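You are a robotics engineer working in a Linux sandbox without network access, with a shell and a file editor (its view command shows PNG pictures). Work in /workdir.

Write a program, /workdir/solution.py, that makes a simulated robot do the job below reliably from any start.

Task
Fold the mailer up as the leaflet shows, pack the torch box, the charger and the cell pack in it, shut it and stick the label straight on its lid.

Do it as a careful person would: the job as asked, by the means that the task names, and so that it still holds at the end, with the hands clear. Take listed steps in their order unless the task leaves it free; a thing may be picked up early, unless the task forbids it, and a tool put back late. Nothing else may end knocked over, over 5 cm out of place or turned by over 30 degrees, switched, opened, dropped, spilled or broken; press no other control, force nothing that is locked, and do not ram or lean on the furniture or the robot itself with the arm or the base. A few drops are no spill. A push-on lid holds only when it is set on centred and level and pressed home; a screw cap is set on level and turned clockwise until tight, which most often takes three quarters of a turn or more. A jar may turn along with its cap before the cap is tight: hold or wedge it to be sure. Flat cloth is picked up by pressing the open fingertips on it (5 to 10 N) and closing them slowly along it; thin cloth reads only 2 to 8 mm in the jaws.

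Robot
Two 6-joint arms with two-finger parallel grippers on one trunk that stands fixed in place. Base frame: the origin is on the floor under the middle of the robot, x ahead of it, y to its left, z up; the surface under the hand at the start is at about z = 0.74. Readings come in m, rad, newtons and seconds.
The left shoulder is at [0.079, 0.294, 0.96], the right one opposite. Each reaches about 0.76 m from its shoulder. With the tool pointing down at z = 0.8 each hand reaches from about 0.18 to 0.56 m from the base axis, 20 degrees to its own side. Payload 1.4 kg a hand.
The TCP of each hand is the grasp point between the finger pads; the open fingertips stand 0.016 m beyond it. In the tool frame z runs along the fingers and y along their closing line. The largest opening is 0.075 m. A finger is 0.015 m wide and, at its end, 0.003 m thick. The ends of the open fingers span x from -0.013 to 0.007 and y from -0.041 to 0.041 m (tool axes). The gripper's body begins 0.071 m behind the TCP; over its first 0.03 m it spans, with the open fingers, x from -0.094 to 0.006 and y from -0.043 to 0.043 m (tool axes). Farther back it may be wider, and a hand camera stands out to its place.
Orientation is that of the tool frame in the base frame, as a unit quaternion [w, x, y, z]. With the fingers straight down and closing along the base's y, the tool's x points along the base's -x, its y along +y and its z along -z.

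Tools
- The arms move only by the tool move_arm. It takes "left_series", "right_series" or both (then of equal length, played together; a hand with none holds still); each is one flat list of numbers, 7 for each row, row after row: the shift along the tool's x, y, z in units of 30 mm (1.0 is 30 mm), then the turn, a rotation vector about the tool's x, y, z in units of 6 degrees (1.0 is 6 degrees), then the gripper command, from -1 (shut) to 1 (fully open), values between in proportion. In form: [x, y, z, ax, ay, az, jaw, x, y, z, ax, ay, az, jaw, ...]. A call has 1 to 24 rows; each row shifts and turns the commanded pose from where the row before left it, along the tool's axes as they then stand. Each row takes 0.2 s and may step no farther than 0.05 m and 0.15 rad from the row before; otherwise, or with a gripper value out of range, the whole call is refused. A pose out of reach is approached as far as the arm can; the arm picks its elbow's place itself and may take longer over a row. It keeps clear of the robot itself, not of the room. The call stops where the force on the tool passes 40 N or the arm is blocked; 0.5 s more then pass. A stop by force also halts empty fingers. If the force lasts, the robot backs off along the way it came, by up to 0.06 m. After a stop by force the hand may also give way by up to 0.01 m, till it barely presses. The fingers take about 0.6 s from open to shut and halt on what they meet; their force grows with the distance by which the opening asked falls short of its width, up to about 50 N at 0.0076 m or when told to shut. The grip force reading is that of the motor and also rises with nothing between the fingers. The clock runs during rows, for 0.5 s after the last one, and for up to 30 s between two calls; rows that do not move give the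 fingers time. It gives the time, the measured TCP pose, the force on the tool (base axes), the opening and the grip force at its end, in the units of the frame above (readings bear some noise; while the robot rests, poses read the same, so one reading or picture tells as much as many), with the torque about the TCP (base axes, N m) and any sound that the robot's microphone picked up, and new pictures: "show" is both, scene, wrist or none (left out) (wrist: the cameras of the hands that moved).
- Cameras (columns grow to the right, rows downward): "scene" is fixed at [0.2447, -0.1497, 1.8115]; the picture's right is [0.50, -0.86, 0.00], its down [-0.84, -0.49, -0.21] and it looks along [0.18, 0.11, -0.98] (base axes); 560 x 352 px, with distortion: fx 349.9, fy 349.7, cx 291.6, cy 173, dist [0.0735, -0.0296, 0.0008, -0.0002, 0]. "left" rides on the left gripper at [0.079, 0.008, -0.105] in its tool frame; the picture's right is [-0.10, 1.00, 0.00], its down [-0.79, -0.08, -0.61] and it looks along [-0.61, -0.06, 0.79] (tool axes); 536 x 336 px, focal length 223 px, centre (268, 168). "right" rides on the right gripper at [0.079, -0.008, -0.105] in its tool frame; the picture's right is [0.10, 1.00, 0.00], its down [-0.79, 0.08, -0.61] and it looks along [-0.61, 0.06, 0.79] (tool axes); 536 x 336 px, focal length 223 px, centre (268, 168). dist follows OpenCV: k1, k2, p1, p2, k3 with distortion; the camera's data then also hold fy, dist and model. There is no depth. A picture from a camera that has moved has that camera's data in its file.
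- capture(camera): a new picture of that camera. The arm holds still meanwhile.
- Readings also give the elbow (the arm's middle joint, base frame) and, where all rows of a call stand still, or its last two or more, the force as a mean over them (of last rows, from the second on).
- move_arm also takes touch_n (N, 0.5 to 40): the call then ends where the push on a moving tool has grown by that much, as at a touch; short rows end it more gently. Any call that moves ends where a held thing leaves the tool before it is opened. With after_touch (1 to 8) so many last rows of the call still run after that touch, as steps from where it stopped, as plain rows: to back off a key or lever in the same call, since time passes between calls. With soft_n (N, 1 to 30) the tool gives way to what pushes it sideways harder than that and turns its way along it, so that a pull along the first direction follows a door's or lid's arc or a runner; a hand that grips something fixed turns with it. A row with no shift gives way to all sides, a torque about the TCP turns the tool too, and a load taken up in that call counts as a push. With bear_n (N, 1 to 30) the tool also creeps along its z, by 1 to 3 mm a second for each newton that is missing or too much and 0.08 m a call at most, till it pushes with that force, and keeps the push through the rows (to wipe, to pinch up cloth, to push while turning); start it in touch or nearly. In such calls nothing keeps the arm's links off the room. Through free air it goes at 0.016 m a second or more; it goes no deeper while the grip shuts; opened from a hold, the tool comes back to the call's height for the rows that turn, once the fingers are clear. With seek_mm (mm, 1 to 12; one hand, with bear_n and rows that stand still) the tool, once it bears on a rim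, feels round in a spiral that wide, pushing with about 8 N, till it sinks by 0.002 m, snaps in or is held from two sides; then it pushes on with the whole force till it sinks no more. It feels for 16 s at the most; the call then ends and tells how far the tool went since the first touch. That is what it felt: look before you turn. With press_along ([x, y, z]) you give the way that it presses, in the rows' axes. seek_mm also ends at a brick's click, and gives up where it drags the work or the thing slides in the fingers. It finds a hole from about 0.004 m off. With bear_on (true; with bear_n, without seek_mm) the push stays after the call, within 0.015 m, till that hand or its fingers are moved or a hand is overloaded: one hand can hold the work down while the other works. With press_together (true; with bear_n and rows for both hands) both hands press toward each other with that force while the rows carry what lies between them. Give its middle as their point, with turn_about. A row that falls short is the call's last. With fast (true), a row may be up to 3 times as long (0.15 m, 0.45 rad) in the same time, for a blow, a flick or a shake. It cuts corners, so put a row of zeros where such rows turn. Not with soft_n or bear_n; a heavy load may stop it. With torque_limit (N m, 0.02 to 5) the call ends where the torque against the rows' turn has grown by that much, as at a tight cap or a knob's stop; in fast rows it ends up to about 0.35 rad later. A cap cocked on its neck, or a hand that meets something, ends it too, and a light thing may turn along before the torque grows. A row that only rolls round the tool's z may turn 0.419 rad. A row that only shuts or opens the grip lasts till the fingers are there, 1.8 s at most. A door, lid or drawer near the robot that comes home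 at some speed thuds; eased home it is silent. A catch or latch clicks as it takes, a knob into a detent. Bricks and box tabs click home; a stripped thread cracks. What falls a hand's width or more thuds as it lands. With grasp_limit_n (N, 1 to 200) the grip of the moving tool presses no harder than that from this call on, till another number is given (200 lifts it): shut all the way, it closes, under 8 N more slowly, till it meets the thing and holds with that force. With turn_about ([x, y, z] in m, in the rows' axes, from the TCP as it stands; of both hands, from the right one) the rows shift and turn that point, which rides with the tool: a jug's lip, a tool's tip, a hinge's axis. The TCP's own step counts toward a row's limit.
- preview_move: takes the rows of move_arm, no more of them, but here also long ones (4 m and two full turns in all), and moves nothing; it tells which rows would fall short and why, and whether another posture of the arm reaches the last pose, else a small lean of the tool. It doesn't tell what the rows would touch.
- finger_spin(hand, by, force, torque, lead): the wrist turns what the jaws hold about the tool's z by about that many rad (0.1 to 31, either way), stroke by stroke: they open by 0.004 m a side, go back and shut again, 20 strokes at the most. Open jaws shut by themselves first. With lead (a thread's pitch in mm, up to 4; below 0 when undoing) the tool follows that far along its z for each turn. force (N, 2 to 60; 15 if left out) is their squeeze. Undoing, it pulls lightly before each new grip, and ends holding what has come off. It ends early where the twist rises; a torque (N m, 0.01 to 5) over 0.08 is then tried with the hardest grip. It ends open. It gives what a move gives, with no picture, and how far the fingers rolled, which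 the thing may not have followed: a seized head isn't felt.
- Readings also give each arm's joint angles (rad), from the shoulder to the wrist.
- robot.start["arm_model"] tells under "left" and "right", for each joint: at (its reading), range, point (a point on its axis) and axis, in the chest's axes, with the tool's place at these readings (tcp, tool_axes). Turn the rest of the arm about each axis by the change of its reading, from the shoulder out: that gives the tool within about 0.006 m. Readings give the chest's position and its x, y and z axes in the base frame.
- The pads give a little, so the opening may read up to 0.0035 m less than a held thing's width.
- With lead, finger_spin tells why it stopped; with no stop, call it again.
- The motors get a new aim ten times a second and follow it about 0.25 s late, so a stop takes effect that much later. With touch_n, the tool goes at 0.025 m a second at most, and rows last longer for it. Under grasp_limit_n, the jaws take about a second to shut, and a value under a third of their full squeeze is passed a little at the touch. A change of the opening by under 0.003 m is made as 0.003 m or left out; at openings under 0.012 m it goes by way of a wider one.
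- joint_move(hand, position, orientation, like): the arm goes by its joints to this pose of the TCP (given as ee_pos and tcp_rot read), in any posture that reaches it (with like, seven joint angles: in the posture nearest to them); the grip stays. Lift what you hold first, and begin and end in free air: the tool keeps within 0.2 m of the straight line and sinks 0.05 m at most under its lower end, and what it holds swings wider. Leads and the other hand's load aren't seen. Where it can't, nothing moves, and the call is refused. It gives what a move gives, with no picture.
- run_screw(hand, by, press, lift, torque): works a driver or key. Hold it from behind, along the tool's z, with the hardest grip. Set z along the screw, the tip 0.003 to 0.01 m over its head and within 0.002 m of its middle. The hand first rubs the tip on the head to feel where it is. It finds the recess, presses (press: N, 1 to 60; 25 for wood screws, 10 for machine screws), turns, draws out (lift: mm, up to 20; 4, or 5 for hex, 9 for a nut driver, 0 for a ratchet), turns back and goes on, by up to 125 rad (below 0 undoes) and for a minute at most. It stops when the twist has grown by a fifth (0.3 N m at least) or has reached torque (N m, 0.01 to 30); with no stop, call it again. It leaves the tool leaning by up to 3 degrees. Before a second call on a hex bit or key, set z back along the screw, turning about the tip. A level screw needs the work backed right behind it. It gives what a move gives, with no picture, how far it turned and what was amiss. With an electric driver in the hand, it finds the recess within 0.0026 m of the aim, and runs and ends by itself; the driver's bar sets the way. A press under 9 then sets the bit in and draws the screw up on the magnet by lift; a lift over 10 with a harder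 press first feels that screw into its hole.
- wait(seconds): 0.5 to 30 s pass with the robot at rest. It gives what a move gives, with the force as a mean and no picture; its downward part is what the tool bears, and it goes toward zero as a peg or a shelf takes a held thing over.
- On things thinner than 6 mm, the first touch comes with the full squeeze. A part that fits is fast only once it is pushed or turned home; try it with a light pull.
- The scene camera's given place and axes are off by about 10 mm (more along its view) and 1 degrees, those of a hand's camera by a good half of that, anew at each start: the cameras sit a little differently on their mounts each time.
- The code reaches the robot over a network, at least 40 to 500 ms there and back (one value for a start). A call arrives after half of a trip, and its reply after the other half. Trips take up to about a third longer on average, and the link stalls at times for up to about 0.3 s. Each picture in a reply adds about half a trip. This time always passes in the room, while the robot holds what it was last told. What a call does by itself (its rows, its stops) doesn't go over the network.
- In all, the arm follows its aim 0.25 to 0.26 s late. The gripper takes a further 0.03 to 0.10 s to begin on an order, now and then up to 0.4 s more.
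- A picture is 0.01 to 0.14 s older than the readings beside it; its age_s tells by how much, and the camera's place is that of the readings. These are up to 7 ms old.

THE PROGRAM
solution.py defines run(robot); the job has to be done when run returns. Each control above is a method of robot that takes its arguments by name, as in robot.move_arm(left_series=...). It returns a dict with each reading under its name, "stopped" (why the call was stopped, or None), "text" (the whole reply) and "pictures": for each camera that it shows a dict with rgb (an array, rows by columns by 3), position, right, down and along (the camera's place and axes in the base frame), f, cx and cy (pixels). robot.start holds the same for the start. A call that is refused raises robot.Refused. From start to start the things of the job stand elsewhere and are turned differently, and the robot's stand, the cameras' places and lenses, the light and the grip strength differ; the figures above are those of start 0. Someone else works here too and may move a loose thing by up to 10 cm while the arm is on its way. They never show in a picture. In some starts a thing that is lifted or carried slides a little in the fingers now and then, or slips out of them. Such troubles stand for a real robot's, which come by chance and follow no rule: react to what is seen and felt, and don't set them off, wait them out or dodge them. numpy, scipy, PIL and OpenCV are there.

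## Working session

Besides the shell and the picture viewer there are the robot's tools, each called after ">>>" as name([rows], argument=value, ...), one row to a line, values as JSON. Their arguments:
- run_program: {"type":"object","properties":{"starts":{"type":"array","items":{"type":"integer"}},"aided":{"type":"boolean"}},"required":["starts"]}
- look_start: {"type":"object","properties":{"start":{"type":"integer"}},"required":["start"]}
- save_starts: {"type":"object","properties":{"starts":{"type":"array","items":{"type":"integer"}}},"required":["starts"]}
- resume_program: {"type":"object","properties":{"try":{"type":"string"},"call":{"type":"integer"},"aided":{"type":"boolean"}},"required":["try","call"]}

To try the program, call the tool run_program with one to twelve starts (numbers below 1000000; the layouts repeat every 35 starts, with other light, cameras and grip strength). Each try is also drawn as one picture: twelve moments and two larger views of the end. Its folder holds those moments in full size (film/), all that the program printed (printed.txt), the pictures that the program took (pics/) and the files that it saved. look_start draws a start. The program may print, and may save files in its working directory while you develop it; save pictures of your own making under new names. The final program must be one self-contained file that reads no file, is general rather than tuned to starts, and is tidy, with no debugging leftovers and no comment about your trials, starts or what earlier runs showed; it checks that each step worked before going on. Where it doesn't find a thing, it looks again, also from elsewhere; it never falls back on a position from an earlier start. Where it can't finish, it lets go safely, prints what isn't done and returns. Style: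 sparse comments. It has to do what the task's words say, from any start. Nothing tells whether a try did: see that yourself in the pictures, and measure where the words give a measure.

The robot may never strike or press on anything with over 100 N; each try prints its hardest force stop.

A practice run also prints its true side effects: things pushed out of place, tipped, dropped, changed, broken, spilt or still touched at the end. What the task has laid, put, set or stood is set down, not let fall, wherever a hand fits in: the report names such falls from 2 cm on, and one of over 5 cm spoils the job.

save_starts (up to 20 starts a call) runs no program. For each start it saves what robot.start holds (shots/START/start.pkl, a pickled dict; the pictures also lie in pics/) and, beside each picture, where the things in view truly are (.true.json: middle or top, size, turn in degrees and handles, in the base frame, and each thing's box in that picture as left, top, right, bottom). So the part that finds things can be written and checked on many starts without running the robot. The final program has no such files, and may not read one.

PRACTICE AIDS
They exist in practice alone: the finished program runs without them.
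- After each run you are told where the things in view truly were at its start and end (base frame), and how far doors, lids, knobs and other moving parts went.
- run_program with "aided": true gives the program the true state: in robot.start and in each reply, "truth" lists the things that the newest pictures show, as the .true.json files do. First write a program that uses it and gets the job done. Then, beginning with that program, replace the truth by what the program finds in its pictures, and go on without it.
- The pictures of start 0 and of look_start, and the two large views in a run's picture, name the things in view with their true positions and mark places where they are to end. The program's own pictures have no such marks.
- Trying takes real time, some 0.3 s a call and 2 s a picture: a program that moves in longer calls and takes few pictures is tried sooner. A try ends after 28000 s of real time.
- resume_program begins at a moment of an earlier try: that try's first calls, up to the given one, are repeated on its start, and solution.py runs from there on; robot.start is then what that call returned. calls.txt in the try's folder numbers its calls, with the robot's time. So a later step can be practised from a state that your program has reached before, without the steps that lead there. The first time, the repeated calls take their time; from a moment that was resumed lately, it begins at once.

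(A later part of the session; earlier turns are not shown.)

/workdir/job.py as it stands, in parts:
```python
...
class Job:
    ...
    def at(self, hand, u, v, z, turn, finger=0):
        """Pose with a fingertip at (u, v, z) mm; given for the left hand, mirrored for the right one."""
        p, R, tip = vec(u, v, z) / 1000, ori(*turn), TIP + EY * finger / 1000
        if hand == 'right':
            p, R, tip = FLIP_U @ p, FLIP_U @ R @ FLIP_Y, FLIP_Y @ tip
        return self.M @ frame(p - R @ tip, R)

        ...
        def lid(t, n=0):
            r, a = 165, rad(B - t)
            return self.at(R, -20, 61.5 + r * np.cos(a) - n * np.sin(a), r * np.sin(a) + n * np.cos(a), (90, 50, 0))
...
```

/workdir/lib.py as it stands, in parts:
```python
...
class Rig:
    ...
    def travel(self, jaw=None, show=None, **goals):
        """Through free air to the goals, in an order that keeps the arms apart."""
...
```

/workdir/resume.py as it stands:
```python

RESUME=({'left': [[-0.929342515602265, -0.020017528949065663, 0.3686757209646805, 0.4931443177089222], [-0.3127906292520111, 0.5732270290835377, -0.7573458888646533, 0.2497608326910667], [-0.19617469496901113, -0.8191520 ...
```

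```bash
cd /workdir && ls && cat lib.py
```

```text
cam.py
card.py
clr.py
crop.py
dev.py
dry.py
e1.py
e10.py
e11.py
e12.py
e13.py
e2.py
e3.py
e4.py
e5.py
e6.py
e7.py
e8.py
e9.py
fitc.py
fitk.py
geo.py
job.py
kin0.py
lib.py
m1.py
mk.sh
mont.py
outl.py
pics
res.py
resume.py
runs
shots
solution.py
start0
stats.py
v
xl.py
import numpy as np
import cv2
from scipy.spatial.transform import Rotation as Rot
from scipy.optimize import least_squares

HANDS = ('left', 'right')
SIDE = {'left': 1, 'right': -1}
DOWN = np.diag([-1., 1., -1.])
EX, EY, EZ = np.eye(3)
rad, deg = np.radians, np.degrees
norm = np.linalg.norm


def vec(*a):
    return np.array(a, float)


def unit(v):
    return np.asarray(v, float) / norm(v)


def rot(v):
    return cv2.Rodrigues(np.asarray(v, float))[0]


def rotvec(R):
    return Rot.from_matrix(R).as_rotvec()


def frame(p, R=np.eye(3)):
    T = np.eye(4)
    T[:3, :3], T[:3, 3] = R, p
    return T


def inv(T):
    return frame(-T[:3, :3].T @ T[:3, 3], T[:3, :3].T)


def apply(T, pts):
    return np.asarray(pts, float) @ T[:3, :3].T + T[:3, 3]


def blend(A, B, s):
    return frame(A[:3, 3] + s * (B[:3, 3] - A[:3, 3]), A[:3, :3] @ rot(s * rotvec(A[:3, :3].T @ B[:3, :3])))


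def wrap(a):
    return (a + np.pi) % (2 * np.pi) - np.pi


# Arm geometry; joints are (azimuth, shoulder, elbow, wrist pitch, wrist yaw, roll).
UPPER, FORE, FORE_TILT, WRIST = 0.264, np.hypot(0.245, 0.06), np.arctan2(0.06, 0.245), 0.074
HAND = vec(0.044, 0, 0.1663)
TOOL0 = vec([0, 0, 1], [0, 1, 0], [-1, 0, 0])
Q_LO = vec(-2.5, -1.535, 0.30, -1.535, -1.535, -2.059)
Q_HI = vec(2.5, 2.059, 3.054, 1.535, 1.535, 2.059)


def shoulder(hand):
    return vec(0.06, 0.3 * SIDE[hand], 0.96)


def links(hand, q):
    """Elbow, wrist pitch point, wrist centre and tool frame."""
    A = rot(EZ * q[0])
    a = q[1] + q[2] - np.pi / 2
    elbow = shoulder(hand) + A @ vec(0.02 + UPPER * np.sin(q[1]), 0, UPPER * np.cos(q[1]))
    pitch = elbow + A @ vec(np.cos(a - FORE_TILT), 0, -np.sin(a - FORE_TILT)) * FORE
    R = A @ rot(EY * (a + q[3]))
    centre = pitch + R[:, 0] * WRIST
    R = R @ rot(EZ * q[4]) @ rot(EX * q[5]) @ TOOL0
    return elbow, pitch, centre, frame(centre + R @ HAND, R)


def fk(hand, q):
    return links(hand, q)[3]


def ik(hand, T):
    """Joint angles and their least margin to a limit (below 0: out of reach)."""
    R = T[:3, :3]
    w = T[:3, 3] - R @ HAND - shoulder(hand)
    az = np.arctan2(w[1], w[0])
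    M = rot(-EZ * az) @ R @ TOOL0.T
    yaw = np.arcsin(np.clip(M[1, 0], -1, 1))
    pitch = np.arctan2(-M[2, 0], M[0, 0])
    roll = np.arctan2(-M[1, 2], M[1, 1])
    x = np.hypot(w[0], w[1]) - 0.02 - WRIST * np.cos(pitch)
    z = w[2] + WRIST * np.sin(pitch)
    d = np.hypot(x, z)
    c = (d * d - UPPER ** 2 - FORE ** 2) / (2 * UPPER * FORE)
    bend = np.arccos(np.clip(c, -1, 1))
    q1 = np.arctan2(x, z) - np.arctan2(FORE * np.sin(bend), UPPER + FORE * np.cos(bend))
    q2 = bend + FORE_TILT
    q = vec(az, q1, q2, wrap(pitch - (q1 + q2 - np.pi / 2)), yaw, roll)
    margin = min((q - Q_LO).min(), (Q_HI - q).min())
    return q, min(margin, 6 * (UPPER + FORE - d))


STIFF = vec(80, 80, 80, 10, 10, 10)


def forcing(hand, T, force, point):
    """The command under which the soft arm rests at T while `point` (tool frame) pushes with `force`."""
    q = ik(hand, T)[0]
    J = np.array([apply(fk(hand, q + d), point) - apply(fk(hand, q), point) for d in np.eye(6) * 1e-4]) / 1e-4
    return fk(hand, q + J @ force / STIFF) @ inv(fk(hand, q)) @ T


# Balls (x, y, z, radius) that fill the hand, in the tool frame, and the wrist, about its centre.
HAND_BALLS = vec([0, 0, 5, 10], [-22, 0, -30, 20], [-10, 32, -78, 15], [-10, -32, -78, 15], [-88, 35, -72, 15],
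                 [-88, -35, -72, 15], [-48, 0, -90, 35], [-44, 0, -135, 35], [90, 0, -127, 15], [56, 0, -104, 14]) / 1000
WRIST_BALLS = vec([0, 0, 13, 33], [0, 0, 45, 33], [4, 0, 76, 32], [-22, 0, 72, 32], [-71, 0, 7, 49]) / 1000


def balls(hand, T):
    q = ik(hand, T)[0]
    elbow, pitch, centre, _ = links(hand, q)
    W = frame(centre, rot(EZ * q[0]) @ rot(EY * (q[1] + q[2] + q[3] - np.pi / 2)))
    fore = [[*(pitch + s * (elbow - pitch)), 0.035] for s in (0.25, 0.5, 0.75, 1)]
    return np.vstack([np.c_[apply(T, HAND_BALLS[:, :3]), HAND_BALLS[:, 3]],
                      np.c_[apply(W, WRIST_BALLS[:, :3]), WRIST_BALLS[:, 3]], fore])


def gap(left, right):
    a, b = balls('left', left), balls('right', right)
    return (norm(a[:, None, :3] - b[:, :3], axis=-1) - a[:, 3:] - b[:, 3]).min()


def trunk_gap(T):
    """Room left between a hand and the robot's platform."""
    body, camera = apply(T, [[-0.044, 0, -0.075], [0.079, 0, -0.105]])
    return min(max(body[0] - 0.225, body[2] - 0.97, abs(body[1]) - 0.49), max(camera[0] - 0.2, camera[2] - 0.86))


def tool(p, along, closing):
    """Tool frame from the fingers' direction and the closing line."""
    z = unit(along)
    y = unit(closing - z * np.dot(closing, z))
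    return frame(p, np.c_[np.cross(y, z), y, z])


class Rig:
    """Tracks the commanded poses and turns paths into rows."""

    def __init__(self, robot):
        self.robot = robot
        self.last = robot.start
        self.cmd = {h: self.pose(h) for h in HANDS}
        self.jaw = {h: self.width(h) for h in HANDS}

    def pose(self, hand, reply=None):
        r = reply or self.last
        w, x, y, z = r[hand + '_tcp_rot']
        return frame(r[hand + '_ee_pos'], Rot.from_quat([x, y, z, w]).as_matrix())

    def width(self, hand):
        return self.last[hand + '_width']

    def force(self, hand):
        return np.array(self.last[hand + '_ft_force'])

    def play(self, paths, show=None, **options):
        """paths: hand -> equally long lists of (pose, opening)."""
        n = len(next(iter(paths.values())))
        size = int(np.ceil(n / np.ceil(n / 24)))
        for i in range(0, n, size):
            call = dict(options)
            for hand, path in paths.items():
                rows, T = [], self.cmd[hand]
                for U, jaw in path[i:i + size]:
                    D = inv(T) @ U
                    rows += [*(D[:3, 3] / 0.03), *(deg(rotvec(D[:3, :3])) / 6), np.clip(jaw / 0.0375 - 1, -1, 1)]
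                    T = U
                call[hand + '_series'] = [float(v) for v in rows]
                self.cmd[hand], self.jaw[hand] = T, jaw
            if show and i + size >= n:
                call['show'] = show
            self.last = self.robot.move_arm(**call)
            if self.last['stopped'] or 'out of reach' in self.last['text']:
                for hand in paths:
                    self.cmd[hand] = self.pose(hand)
                break
        return self.last

    def move(self, step=0.03, turn=0.12, rest=0, show=None, left=None, right=None, **options):
        """Straight legs through waypoints, each a pose or (pose, opening); two hands keep in step."""
        ways = {h: w if isinstance(w, list) else [w] for h, w in (('left', left), ('right', right)) if w is not None}
        now = {h: (self.cmd[h], self.jaw[h]) for h in ways}
        paths = {h: [] for h in ways}
        for k in range(max(map(len, ways.values()))):
            goal, n = {}, 1
            for h, w in ways.items():
                g = w[min(k, len(w) - 1)]
                goal[h] = g if isinstance(g, tuple) else (g, now[h][1])
                D = inv(now[h][0]) @ goal[h][0]
                n = max(n, int(np.ceil(max(norm(D[:3, 3]) / step, norm(rotvec(D[:3, :3])) / turn))))
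            for h in ways:
                paths[h] += [(blend(now[h][0], goal[h][0], (i + 1) / n), goal[h][1]) for i in range(n)]
            now = goal
        for h in ways:
            paths[h] += [now[h]] * rest
        return self.play(paths, show, **options)

    def swing(self, hand, T, n=8):
        """Waypoints to T along the joints' straight line."""
        a, b = ik(hand, self.cmd[hand])[0], ik(hand, T)[0]
        return [fk(hand, a + (b - a) * (i + 1) / n) for i in range(n - 1)] + [T]

    def travel(self, jaw=None, show=None, **goals):
        """Through free air to the goals, in an order that keeps the arms apart."""
        def legs(*stages):
            now, out = dict(self.cmd), []
            for stage in stages:
                q = {h: (ik(h, now[h])[0], ik(h, T)[0]) for h, T in stage.items()}
                for s in np.arange(1, 9) / 8:
                    for h, (a, b) in q.items():
                        now[h] = stage[h] if s == 1 else fk(h, a + (b - a) * s)
                    out.append(dict(now))
            return out

        aside = {h: frame([0.31, 0.3 * SIDE[h], max(0.93, self.cmd[h][2, 3])], DOWN) for h in goals}
        orders = [legs(goals)] + [legs(*({h: goals[h]} for h in hs)) for hs in (list(goals), list(goals)[::-1])]
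        orders.append(legs(aside, goals))
        room = [min(gap(p['left'], p['right']) for p in path) for path in orders]
        enough = min(0.025, gap(self.cmd['left'], self.cmd['right']), gap(*orders[0][-1].values())) - 0.002
        path = orders[next((i for i, r in enumerate(room) if r >= enough), int(np.argmax(room)))]
        jaws = {h: self.jaw[h] if jaw is None else jaw[h] if isinstance(jaw, dict) else jaw for h in goals}
        return self.move(step=0.04, turn=0.14, show=show, **{h: [(p[h], jaws[h]) for p in path] for h in goals})
```

```bash
cd /workdir && cat card.py xl.py job.py m1.py dry.py clr.py
```

```text
# The mailer: panel -> (parent, hinge point, way out from the hinge, outline), flat, in mm; u is right, v toward the lid.
def box(u0, u1, v0, v1):
    return [(u0, v0), (u1, v0), (u1, v1), (u0, v1)]


def blank():
    panels = {'floor': (None, (0, 0), (0, 1), box(-98.3, 98.3, -61.5, 61.5)),
              'F': ('floor', (0, -61.5), (0, -1), box(-95, 95, -123.5, -61.5)),
              'B': ('floor', (0, 61.5), (0, 1), box(-95, 95, 61.5, 124.2)),
              'lid': ('B', (0, 124.2), (0, 1), box(-87, 87, 124.2, 244)),
              'tuck': ('lid', (0, 244), (0, 1), [(82, 244), (82, 283), (76, 295), (64, 302),
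                                                 (-64, 302), (-76, 295), (-82, 283), (-82, 244)])}
    ear = vec([95, 65], [148, 65], [151, 68], [151, 107], [127, 120.5], [95, 123])
    wing = vec([87, 127], [100, 131], [112, 140], [125, 156], [140, 179], [140, 221], [87, 239])
    for s, n in ((-1, 'L'), (1, 'R')):
        for name, parent, outline in ((n + 'o', 'floor', box(98.3, 161.4, -62.5, 62.5)),
                                      (n + 't', n + 'o', box(161.4, 168.1, -60, 60)),
                                      (n + 'i', n + 't', [(168.1, -59), (228.5, -56.5), (228.5, 56.5), (168.1, 59)]),
                                      (f'e{n}B', 'B', ear), (f'e{n}F', 'F', ear * [1, -1]), ('w' + n, 'lid', wing)):
            outline = np.array(outline, float)
            panels[name] = (parent, (s * outline[0, 0], 0), (s, 0), outline * [s, 1])
    return {k: (p, vec(*h, 1.5) / 1000, np.cross(vec(*d, 0), EZ), np.c_[o, np.full(len(o), 1.5)] / 1000)
            for k, (p, h, d, o) in panels.items()}


PANELS = blank()


def about(point, turn):
    R = rot(turn)
    return frame(point - R @ point, R)


def fold(angles):
    """Each panel's motion from the flat blank, for hinge angles in degrees."""
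    out = {None: np.eye(4)}
    for name, (parent, point, axis, _) in PANELS.items():
        out[name] = out[parent] @ about(point, axis * rad(angles.get(name, 0)))
    del out[None]
    return out


TIP = vec(0.003, 0, 0.016)
np.set_printoptions(precision=4,suppress=True,linewidth=170)
def aim(az,tilt,roll=0): return rot(EZ*rad(az))@rot(-EY*rad(tilt))@DOWN@rot(EZ*rad(roll))
def tipat(p,R,tip=TIP): return frame(np.array(p)-R@tip,R)
def truth(r): return {t['name']:t for t in (r['truth']['things'] if isinstance(r['truth'],dict) else r['truth'])}
SHORT={'left inner wall':'Li','left wall top':'Lt','left outer wall':'Lo','right inner wall':'Ri','right wall top':'Rt','right outer wall':'Ro','front wall':'F','back wall':'B','lid':'lid','tuck flap':'tuck','left front ear':'eLF','right front ear':'eRF','left back ear':'eLB','right back ear':'eRB','left lid wing':'wL','right lid wing':'wR'}
def angles(r):
    t=truth(r); s=' '.join(f"{v}={t['mailer '+k]['now']:.0f}" for k,v in SHORT.items() if 'mailer '+k in t and abs(t['mailer '+k]['now'])>.5)
    if 'mailer' in t: s+=' |%.0f %.0f %.0f y%.0f t%.0f'%(*(np.array(t['mailer']['centre'])*1000),t['mailer']['yaw'],t['mailer']['tilt'])
    return s
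def trueM(r):
    t=truth(r)['mailer']; return frame([*t['centre'][:2],.74],rot(EZ*rad(t['yaw'])))
def log(g,h,M,tag=''):
    T=g.pose(h); print(tag,h[0],'%.0f %.0f %.1f'%tuple(apply(inv(M)@T,TIP)*1000),'c %.0f %.0f %.0f'%tuple(apply(inv(M)@g.cmd[h],TIP)*1000),'F %.0f %.0f %.0f'%tuple(M[:3,:3].T@g.force(h)),angles(g.last) if 'truth' in g.last else '')

def ori(back, lean_back=0, lean_side=0):
    """Fingers down, slanted side toward azimuth `back` (deg, mailer frame: 0=+u, 90=+v); leaning away from it by lean_back; tip swung to the left of it by lean_side."""
    return rot(EZ*rad(back))@rot(EX*rad(lean_side))@rot(-EY*rad(lean_back))@DOWN
def mk(M):
    def at(u,v,z,R,tip=TIP): return M@tipat(vec(u,v,z)/1000,R,tip)
    return at
def margins(h,ws):
    return round(min(ik(h,w[0] if isinstance(w,tuple) else w)[1] for w in ws),2)
def slide(g,M,G):
    a=wrap(np.arctan2(G[1,0],G[0,0])-np.arctan2(M[1,0],M[0,0]))
    d=M[:3,:3].T@rot(-EZ*a/2)@EY
    P={h:vec(0,.01,0)+SIDE[h]*.09*d for h in HANDS}
    R={'left':aim(-20,10),'right':aim(20,10)}
    W=lambda Q,z,k=1:{h:tipat(apply(Q,P[h]*k+EZ*z),R[h]) for h in HANDS}
    g.travel(jaw=0,**W(M,.05))
    g.move(**W(M,.012),step=.015); g.move(**W(M,-.008),step=.005)
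    off={h:apply(inv(M)@g.pose(h),TIP)-P[h] for h in HANDS}
    g.move(**{h:[W(blend(M,G,s),-.008,1.05)[h] for s in (.25,.5,.75,1)] for h in HANDS},step=.01,rest=1)
    for i in range(2):
        e={h:(apply(G,P[h]+off[h])-apply(g.pose(h),TIP))*[1,1,0] for h in HANDS}
        g.move(**{h:frame(e[h])@g.cmd[h] for h in HANDS},step=.005,rest=1)
    g.move(**{h:frame(EZ*.003)@g.pose(h) for h in HANDS},step=.01)
    g.move(**W(G,.1),show='both')
_play=Rig.play
def play(self,paths,show=None,**o):
    r=_play(self,paths,show,**o)
    t=[l for l in r['text'].split('\n') if any(k in l for k in ('stopped','reach','sound','heard'))]
    if t: print('   !',' / '.join(t)[:230].replace('out of reach, approached as far as the arm can',''))
    return r
Rig.play=play
def tipz(g,h,M,tp=TIP): return apply(inv(M)@g.pose(h),tp)[2]*1000
def mkf(M):
    at=mk(M)
    def fat(h,u,v,z,R,F,tip=TIP): return forcing(h,at(u,v,z,R,tip),M[:3,:3]@vec(*F),tip)
    return at,fat
LONG={v:k for k,v in SHORT.items()}
def ang(g,k):
    t=truth(g.last)
    if 'mailer '+LONG[k] not in t:
        for c in ('scene','left','right'):
            t=truth(g.robot.capture(camera=c))
            if 'mailer '+LONG[k] in t: break
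    return t.get('mailer '+LONG[k],{'now':np.nan})['now']
import pickle
CMDS=[]; RESUME=None
_play2=Rig.play
def play2(self,*a,**o):
    r=_play2(self,*a,**o)
    CMDS.append((r['time'],{h:self.cmd[h].tolist() for h in HANDS},dict(self.jaw)))
    if r['time']: pickle.dump(CMDS,open('cmds.pkl','wb'))
    return r
Rig.play=play2
_init=Rig.__init__
def init(self,robot):
    _init(self,robot)
    if RESUME and robot.start['time']: self.cmd={h:np.array(RESUME[0][h]) for h in HANDS}; self.jaw=dict(RESUME[1])
Rig.__init__=init


FLIP_U, FLIP_Y = np.diag([-1., 1, 1]), np.diag([1., -1, 1])


class Job:
    def __init__(self, robot):
        self.g = Rig(robot)
        self.M, self.angle = None, {}

    def look(self, show='both'):
        g = self.g
        t = truth(g.last)
        if 'mailer' not in t: t = truth(g.robot.capture(camera='scene'))
        if 'mailer' in t: self.M = frame([*t['mailer']['centre'][:2], .74], rot(EZ * rad(t['mailer']['yaw'])))
        self.angle.update({v: t['mailer ' + k]['now'] for k, v in SHORT.items() if 'mailer ' + k in t})

    def at(self, hand, u, v, z, turn, finger=0):
        """Pose with a fingertip at (u, v, z) mm; given for the left hand, mirrored for the right one."""
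        p, R, tip = vec(u, v, z) / 1000, ori(*turn), TIP + EY * finger / 1000
        if hand == 'right':
            p, R, tip = FLIP_U @ p, FLIP_U @ R @ FLIP_Y, FLIP_Y @ tip
        return self.M @ frame(p - R @ tip, R)

    def tip(self, hand, finger=0):
        p = apply(inv(self.M) @ self.g.pose(hand), TIP + EY * finger / 1000 * SIDE[hand]) * 1000
        return p * [SIDE[hand], 1, 1]

    def go(self, hand, way, **options):
        return self.g.move(**{hand: way}, **options)

    def land(self, hand, u, v, turn, finger=0):
        self.go(hand, self.at(hand, u, v, 18, turn, finger), step=0.02)
        self.go(hand, self.at(hand, u, v, -8, turn, finger), step=0.005, rest=1)
        return self.tip(hand, finger)[2]

    def pin(self, hand, u, v, turn, force=25):
        self.land(hand, u, v, turn)
        self.go(hand, forcing(hand, self.g.pose(hand), -EZ * force, TIP), step=0.012)
        log(self.g, hand, self.M, 'pin')

    def unpin(self, hand, rise=0.04):
        T = self.g.pose(hand)
        self.go(hand, [frame(EZ * 0.003) @ T, frame(EZ * rise) @ T], step=0.02)

    def lift_ear(self, hand, name, v):
        turn, f = (90, 15, -12), 35
        at = lambda u, z: self.at(hand, u, v, z, turn, f)
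        for _ in range(4):
            z = self.land(hand, -165, v, turn, f)
            self.go(hand, [at(-165, z - 3), at(-121, z - 3)], step=0.008)
            self.go(hand, [at(-117, z + 20), at(-105, z + 45)], step=0.03)
            self.go(hand, at(-175, z + 45), step=0.02, show='wrist'); log(self.g, hand, self.M, 'ear')
            if ang(self.g, name) > 14:
                return True

    def raise_back(self):
        g, L, R = self.g, 'left', 'right'
        self.look()
        g.travel(left=self.at(L, -165, 85, 50, (90, 15, -12), 35), right=self.at(R, -25, 25, 50, (90, 22, -15)), jaw=dict(left=0.07, right=0))
        self.pin(R, -25, 25, (90, 22, -15))
        self.lift_ear(L, 'eLB', 85)
        turn, f, v = (90, -8, -42), 20, 92
        self.go(L, (self.at(L, -190, v, 40, turn, f), 0.04))
        z = self.land(L, -172, v, turn, f)
        self.go(L, [self.at(L, u, v, z + 1, turn, f) for u in (-165, -116)], step=0.008)
        G = self.at(L, -104, v, z + 12, turn)
        self.go(L, (G, 0), step=0.004, rest=3, grasp_limit_n=30); log(g, L, self.M, 'grip %.4f' % g.width(L))
        swing = lambda a: self.M @ fold({'B': a})['B'] @ inv(self.M) @ G
        self.go(L, [swing(a) for a in (15, 30, 45, 60, 45, 25)], step=0.008, turn=0.08)
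        self.go(L, [(swing(25), 0.02), swing(25), swing(25) @ frame(-EZ * 0.07)], step=0.015, show='both'); log(g, L, self.M, 'off')

    def fold_back(self):
        g, L, R = self.g, 'left', 'right'
        self.unpin(R)
        self.look()
        low = (0, -7, 42)
        g.travel(left=self.at(L, -190, 170, 70, (90, 20, -55)), right=self.at(R, -50, -42, 50, low), jaw=0)
        self.pin(R, -50, -42, low)
        r, turn = 135, (90, 20, -55)
        self.go(L, [self.at(L, u, 61.5 + r, z, turn) for u, z in ((-175, 20), (-160, 3), (-80, 3))], step=0.01); log(g, L, self.M, 'in')

        def arc(a):
            k = np.interp(a, [25, 60], [0, 1])
            return self.at(L, -80 + 22 * min(1, a / 60), 61.5 + r * np.cos(rad(a)), r * np.sin(rad(a)) + 3, (90, 20 * max(0, 1 - a / 60), -55 - 15 * k))
        for A in ((10, 20, 30, 45, 60), (75, 90, 105, 120), (135,), (148,)):
            self.go(L, [arc(a) for a in A], step=0.015, show='both'); log(g, L, self.M, A[-1])
        self.go(L, [arc(a) for a in (135, 115, 90, 65)] + [self.at(L, -200, 125, 130, (90, 0, -70))], step=0.02, show='both'); log(g, L, self.M, 'back')
        self.unpin(R)

    def fold_front(self):
        g, L, R = self.g, 'left', 'right'
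        self.look()
        B = self.angle['B']

        def lid(t, n=0):
            r, a = 165, rad(B - t)
            return self.at(R, -20, 61.5 + r * np.cos(a) - n * np.sin(a), r * np.sin(a) + n * np.cos(a), (90, 50, 0))
        turn, f, u = (0, 10, 48), -30, -50
        g.travel(left=self.at(L, u, -150, 110, turn, f), right=lid(0, 40), jaw=dict(left=0.06, right=0))
        self.go(R, [lid(0, 8), lid(12, 5), lid(22, 5)], step=0.008, show='both'); log(g, R, self.M, 'tipped')

def run(robot):
    j=Job(robot)
    j.raise_back(); j.fold_back(); j.fold_front()
# dry run of solution.py on a perfect robot: prints reach / clearance warnings.  usage: dry.py [x y yaw]
import sys,pickle,json,copy,importlib
from lib import *
import solution
class Fake:
    Refused=RuntimeError
    def __init__(s,x,y,yaw):
        s.T={'left':frame([.33,.3,.95],DOWN),'right':frame([.33,-.3,.95],DOWN)}; s.j={h:.075 for h in HANDS}; s.n=0
        s.truth=[dict(name='mailer',centre=[x,y,.741],yaw=yaw,tilt=0)]; s.truth+=[dict(name='mailer '+k,now={'back wall':74,'front wall':74}.get(k,20 if 'ear' in k else 0)) for k in solution.SHORT]; s.start=s.rep()
    def rep(s):
        r=dict(stopped=None,text='',pictures={},truth=s.truth,time=0)
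        for h in HANDS:
            x,y,z,w=Rot.from_matrix(s.T[h][:3,:3]).as_quat()
            r.update({h+'_ee_pos':s.T[h][:3,3].copy(),h+'_tcp_rot':[w,x,y,z],h+'_width':s.j[h],h+'_ft_force':[0,0,0],h+'_finger_force':0,h+'_torque':[0,0,0]})
        return r
    def move_arm(s,left_series=None,right_series=None,**k):
        s.n+=1; S={h:np.reshape(v,(-1,7)) for h,v in (('left',left_series),('right',right_series)) if v is not None}
        w=dict(gap=9,left=9,right=9,trunk=9,table=9); qq={}
        for i in range(len(next(iter(S.values())))):
            for h,v in S.items():
                assert norm(v[i,:3])*.03<=.05 and rad(norm(v[i,3:6])*6)<=.15,'long row'
                s.T[h]=s.T[h]@frame(v[i,:3]*.03,rot(rad(v[i,3:6]*6))); s.j[h]=(v[i,6]+1)*.0375
                q,m=ik(h,s.T[h])
                if m<w[h]: w[h]=m; qq[h]=q
                b=balls(h,s.T[h])[2:]; zt=min(apply(s.T[h],[.003,0,.016])[2]-.74,0); w['table']=min(w['table'],(b[:,2]-b[:,3]).min()-.74-zt)
                w['trunk']=min(w['trunk'],trunk_gap(s.T[h]))
            w['gap']=min(w['gap'],gap(s.T['left'],s.T['right']))
        bad={k:round(float(v),3) for k,v in w.items() if v<dict(gap=.012,trunk=.005,table=.008).get(k,.08)}
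        if bad:
            import traceback
            st=[f'{f.name}:{f.lineno}' for f in traceback.extract_stack() if f.filename.endswith('solution.py') and f.name not in ('play','move','play2','go','run')]
            print('!! call',s.n,st,bad,{h:np.round(q,2).tolist() for h,q in qq.items() if h in bad},file=sys.stderr)
        return s.rep()
    def wait(s,**k): return s.rep()
    def capture(s,**k): return s.rep()
a=[float(v) for v in sys.argv[1:]] or [.40,0,-90]
import io,contextlib
f=Fake(*a)
with contextlib.redirect_stdout(io.StringIO()): solution.run(f)
print('calls',f.n)
# design tool: clearance between hand and card
from lib import *
exec(open('card.py').read()); exec(open('xl.py').read())
def tri(y):
    P=[]
    for z in np.arange(16,-72,-6.):
        s=(16-z)/87
        for x in np.linspace(7-s,-13-81*s,int(3+14*s)): P.append([x,y,z,1.7])
    return P
BODY=[[x,y,z,0] for x in np.linspace(-94,6,8) for y in np.linspace(-43,43,7) for z in (-71,-86,-101) if z==-71 or x in(-94,6) or abs(y)==43]
def parts(h,T,jaw):
    b=balls(h,T)
    f=lambda P:np.c_[apply(T,np.array(P)[:,:3]/1000),np.array(P)[:,3]/1000]
    return dict(fp=f(tri(jaw*500+1.7)),fm=f(tri(-jaw*500-1.7)),body=np.vstack([f(BODY),b[6:8]]),cam=b[8:10],wrist=b[10:15],arm=b[15:])
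def pdist(P,name,W):
    o=PANELS[name][3]; L=apply(inv(W),P[:,:3]); o2=o[:,:2]
    e=np.roll(o2,-1,0)-o2; d=L[:,None,:2]-o2; t=np.clip((d*e).sum(-1)/(e*e).sum(-1),0,1)
    dd=norm(d-t[...,None]*e,axis=-1).min(1); c=e[:,0]*d[...,1]-e[:,1]*d[...,0]
    dd[(c>=0).all(1)|(c<=0).all(1)]=0
    return np.hypot(dd,L[:,2]-.0015)-.0015-P[:,3]
def clear(h,T,jaw,M,angles,skip=(),panels=None):
    """{(part,panel):mm}"""
    F=fold(angles); out={}
    for pn,P in parts(h,T,jaw).items():
        for k in panels or PANELS:
            if (pn,k) in skip or pn in skip or k in skip: continue
            out[pn,k]=pdist(P,k,M@F[k]).min()*1000
        if pn[0]!='f': out[pn,'table']=((P[:,2]-P[:,3]).min()-.74)*1000
    return out
def worst(d,n=3): return ' '.join('%s/%s=%.0f'%(*k,v) for k,v in sorted(d.items(),key=lambda kv:kv[1])[:n])
def Mat(x=.385,y=0,yaw=-90): return frame([x,y,.74],rot(EZ*rad(yaw)))
```

View /workdir/start0/pics/000_scene.png

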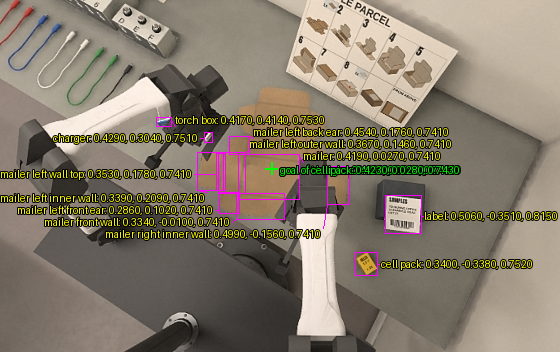

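```bash
cd /workdir && ls v | head -80; ls runs; ls runs/038*; cat mk.sh res.py; nproc; free -g
```

```text
a.png
b.png
c.png
m0.png
m1.png
m2.png
003_start0
004_start0
005_start8
006_start9
007_start9
008_start16
009_start16
010_start16
011_start18
012_start18
013_start9
014_start9
015_start1
016_start1
017_start1
018_start1
019_start1
020_start1
021_start1
022_start1
023_start1
024_start1
025_start1
026_start1
027_start1
028_start1
029_start1
030_start1
031_start1
032_start1
033_start1
034_start1
035_start1
036_start1
037_start1
038_start1
calls.txt
cmds.pkl
film
film.png
pics
printed.txt
solution.py
#!/bin/bash
cat "$@" > solution.py && python -c "import ast;ast.parse(open('solution.py').read())" && echo built
# res.py TRY CALL -> resume.py (commanded poses at that call; put it last in mk.sh)
import sys,pickle
t,c=sys.argv[1],int(sys.argv[2])
tm=float(open(f'runs/{t}/calls.txt').read().split('\n')[c-1].split()[1])
C=pickle.load(open(f'runs/{t}/cmds.pkl','rb')); e=[x for x in C if x[0]<tm+.3][-1]
print(tm,e[0]); open('resume.py','w').write('\nRESUME=%r\n'%((e[1],{k:float(v) for k,v in e[2].items()}),))
2
               total        used        free      shared  buff/cache   available
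Mem:               3           0           3           0           0           3
Swap:              0           0           0
```

```bash
cd /workdir && python - <<'E'
import re
s=open('job.py').read()
s=s.replace("[self.at(L, -200, 125, 130, (90, 0, -70))]","[self.at(L, -190, 110, 130, (90, 15, -55))]")
s=s.replace("for a in (135, 115, 90, 65)]","for a in (135, 115, 90, 70)]")
s=s.replace("g.travel(left=self.at(L, u, -150, 110, turn, f), right=lid(0, 40), jaw=dict(left=0.06, right=0))","g.travel(left=self.at(L, u, -115, 130, turn, f), right=lid(0, 40), jaw=dict(left=0.06, right=0))")
open('job.py','w').write(s)
E
./mk.sh lib.py card.py xl.py job.py m1.py && python dry.py .394 .013 -88
```

```text
built
calls 32!! call 31 ['fold_front:446', 'travel:230'] {'trunk': 0.001} {}
```

```bash
cd /workdir && sed -i 's/self.at(L, u, -115, 130, turn, f)/self.at(L, u, -105, 140, turn, f)/' job.py && ./mk.sh lib.py card.py xl.py job.py m1.py && python dry.py .394 .013 -88
```

```text
built
calls 32
```

>>> resume_program(try="020_start1", call=8, aided=true)

```text
start 1: the program ran to its end; ended at 101 s after 32 calls; force stops 0; side effects: sp mailer lid is still touched; picture: runs/039_start1/film.png
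truly, at the start (base frame, m): mailer middle [0.411, 0.055, 0.741], turned -83.0 degrees; torch box middle [0.312, 0.351, 0.753], turned 141.0 degrees; mailer inside top [0.415, 0.055, 0.743], turned -83.0 degrees; charger middle [0.607, 0.314, 0.751], turned 164.0 degrees; cell pack middle [0.317, -0.252, 0.752], turned -79.0 degrees; label middle [0.479, -0.366, 0.815], turned -77.0 degrees; mailer right front ear middle [0.334, -0.078, 0.741], turned to -0.0 degrees (shut 90.0, open 0.0); mailer right wall top middle [0.43, -0.109, 0.741], turned to 0.0 degrees (shut 90.0, open 0.0); mailer right inner wall middle [0.434, -0.143, 0.741], turned to 0.0 degrees (shut 90.0, open 0.0); mailer right outer wall middle [0.426, -0.075, 0.741], turned to 0.0 degrees (shut 90.0, open 0.0); mailer left front ear middle [0.306, 0.166, 0.741], turned to -0.0 degrees (shut 90.0, open 0.0); mailer front wall middle [0.319, 0.044, 0.741], turned to 0.0 degrees (shut 90.0, open 0.0); mailer left outer wall middle [0.396, 0.184, 0.741], turned to 0.0 degrees (shut 90.0, open 0.0); mailer left wall top middle [0.392, 0.218, 0.741], turned to 0.0 degrees (shut 90.0, open 0.0); mailer left inner wall middle [0.388, 0.252, 0.741], turned to 0.0 degrees (shut 90.0, open 0.0); mailer right back ear middle [0.517, -0.056, 0.741], turned to 0.0 degrees (shut 90.0, open 0.0)
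truly, at the end (base frame, m): mailer middle [0.407, 0.006, 0.761], turned -94.0 degrees; torch box middle [0.312, 0.351, 0.753], turned 141.0 degrees; mailer inside top [0.412, 0.006, 0.761], turned -94.0 degrees; charger middle [0.607, 0.314, 0.751], turned 164.0 degrees; cell pack middle [0.317, -0.252, 0.752], turned -79.0 degrees; label middle [0.479, -0.366, 0.815], turned -77.0 degrees; mailer lid middle [0.556, -0.004, 0.824], turned to 9.2 degrees (shut 90.0, open 0.0); mailer tuck flap middle [0.618, -0.008, 0.886], turned to -5.9 degrees (shut 90.0, open 0.0); mailer right lid wing middle [0.55, -0.114, 0.825], turned to 0.0 degrees (shut 90.0, open 0.0); mailer front wall middle [0.319, 0.012, 0.79], turned to 0.1 degrees (shut 90.0, open 0.0); mailer left front ear middle [0.329, 0.134, 0.789], turned to 0.1 degrees (shut 90.0, open 0.0); mailer back wall middle [0.491, 0.001, 0.761], turned to 55.7 degrees (shut 90.0, open 0.0); mailer left lid wing middle [0.56, 0.106, 0.829], turned to 13.7 degrees (shut 90.0, open 0.0); mailer right back ear middle [0.482, -0.121, 0.76], turned to -1.4 degrees (shut 90.0, open 0.0); mailer left outer wall middle [0.416, 0.136, 0.761], turned to -0.0 degrees (shut 90.0, open 0.0); mailer left back ear middle [0.495, 0.123, 0.764], turned to 10.2 degrees (shut 90.0, open 0.0)
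truly, parts that move: mailer right front ear turns from 90 (shut) to 0 (open) degrees: -0 at the start, -0 to 1.9 on the way, 1.3 at the end; mailer right wall top turns from 90 (shut) to 0 (open) degrees: 0 at the start, 0 to 0.2 on the way, 0.2 at the end; mailer right inner wall turns from 90 (shut) to 0 (open) degrees: 0 at the start, 0 to 0 on the way, 0 at the end; mailer right outer wall turns from 90 (shut) to 0 (open) degrees: 0 at the start, 0 to 2 on the way, 0.8 at the end; mailer left front ear turns from 90 (shut) to 0 (open) degrees: -0 at the start, -0 to 0.1 on the way, 0.1 at the end; mailer front wall turns from 90 (shut) to 0 (open) degrees: 0 at the start, 0 to 0.1 on the way, 0.1 at the end; mailer left outer wall turns from 90 (shut) to 0 (open) degrees: 0 at the start, 0 to 0 on the way, -0 at the end; mailer left wall top turns from 90 (shut) to 0 (open) degrees: 0 at the start, 0 to 0.3 on the way, 0.3 at the end
pin r 27 22 3.8 c 104 -70 -66 F -3 1 19  |395 13 741 y-88 t0
ear l -138 87 55.2 c -141 85 56 F 0 3 -1 eLB=21 |395 13 741 y-88 t0
grip 0.0110 l -101 95 10.9 c -104 92 9 F -1 7 -2 eLB=42 |395 13 741 y-88 t0
off l -146 76 72.5 c -150 73 72 F 1 2 -2 B=18 eLB=22 |394 13 741 y-88 t0
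pin r 45 -42 4.8 c 73 -108 -72 F -1 3 20 B=17 eLB=22 |398 13 741 y-87 t0
in l -93 210 7.1 c -80 197 3 F -3 0 0 B=19 eLB=22 wL=2 |401 11 741 y-90 t0
60 l -65 141 107.4 c -58 129 120 F -2 6 -3 B=58 lid=6 eLB=22 wL=23 |406 7 742 y-95 t0
120 l -60 12 124.0 c -58 -6 120 F -1 6 0 Ro=2 B=111 lid=18 eRF=2 eLB=22 wL=14 |405 7 744 y-95 t2
135 l -58 -5 113.2 c -58 -34 98 F -2 7 4 Ro=2 B=115 lid=26 tuck=-7 eRF=2 eLB=21 eRB=-1 wL=14 |405 7 745 y-95 t2
148 l -59 -22 100.9 c -58 -53 75 F -3 3 8 Ro=1 B=133 lid=3 tuck=-19 eRF=1 eRB=-1 wL=14 |404 7 741 y-94 t0
back l -188 112 129.8 c -190 110 130 F 2 -1 -1 Ro=1 B=66 eRF=1 eLB=10 eRB=-1 wL=14 |404 7 741 y-94 t0
tipped r 20 175 126.7 c 20 177 118 F 2 -2 -0 B=56 lid=9 tuck=-6 eLB=10 eRB=-1 wL=14 |407 6 761 y-94 t18
```

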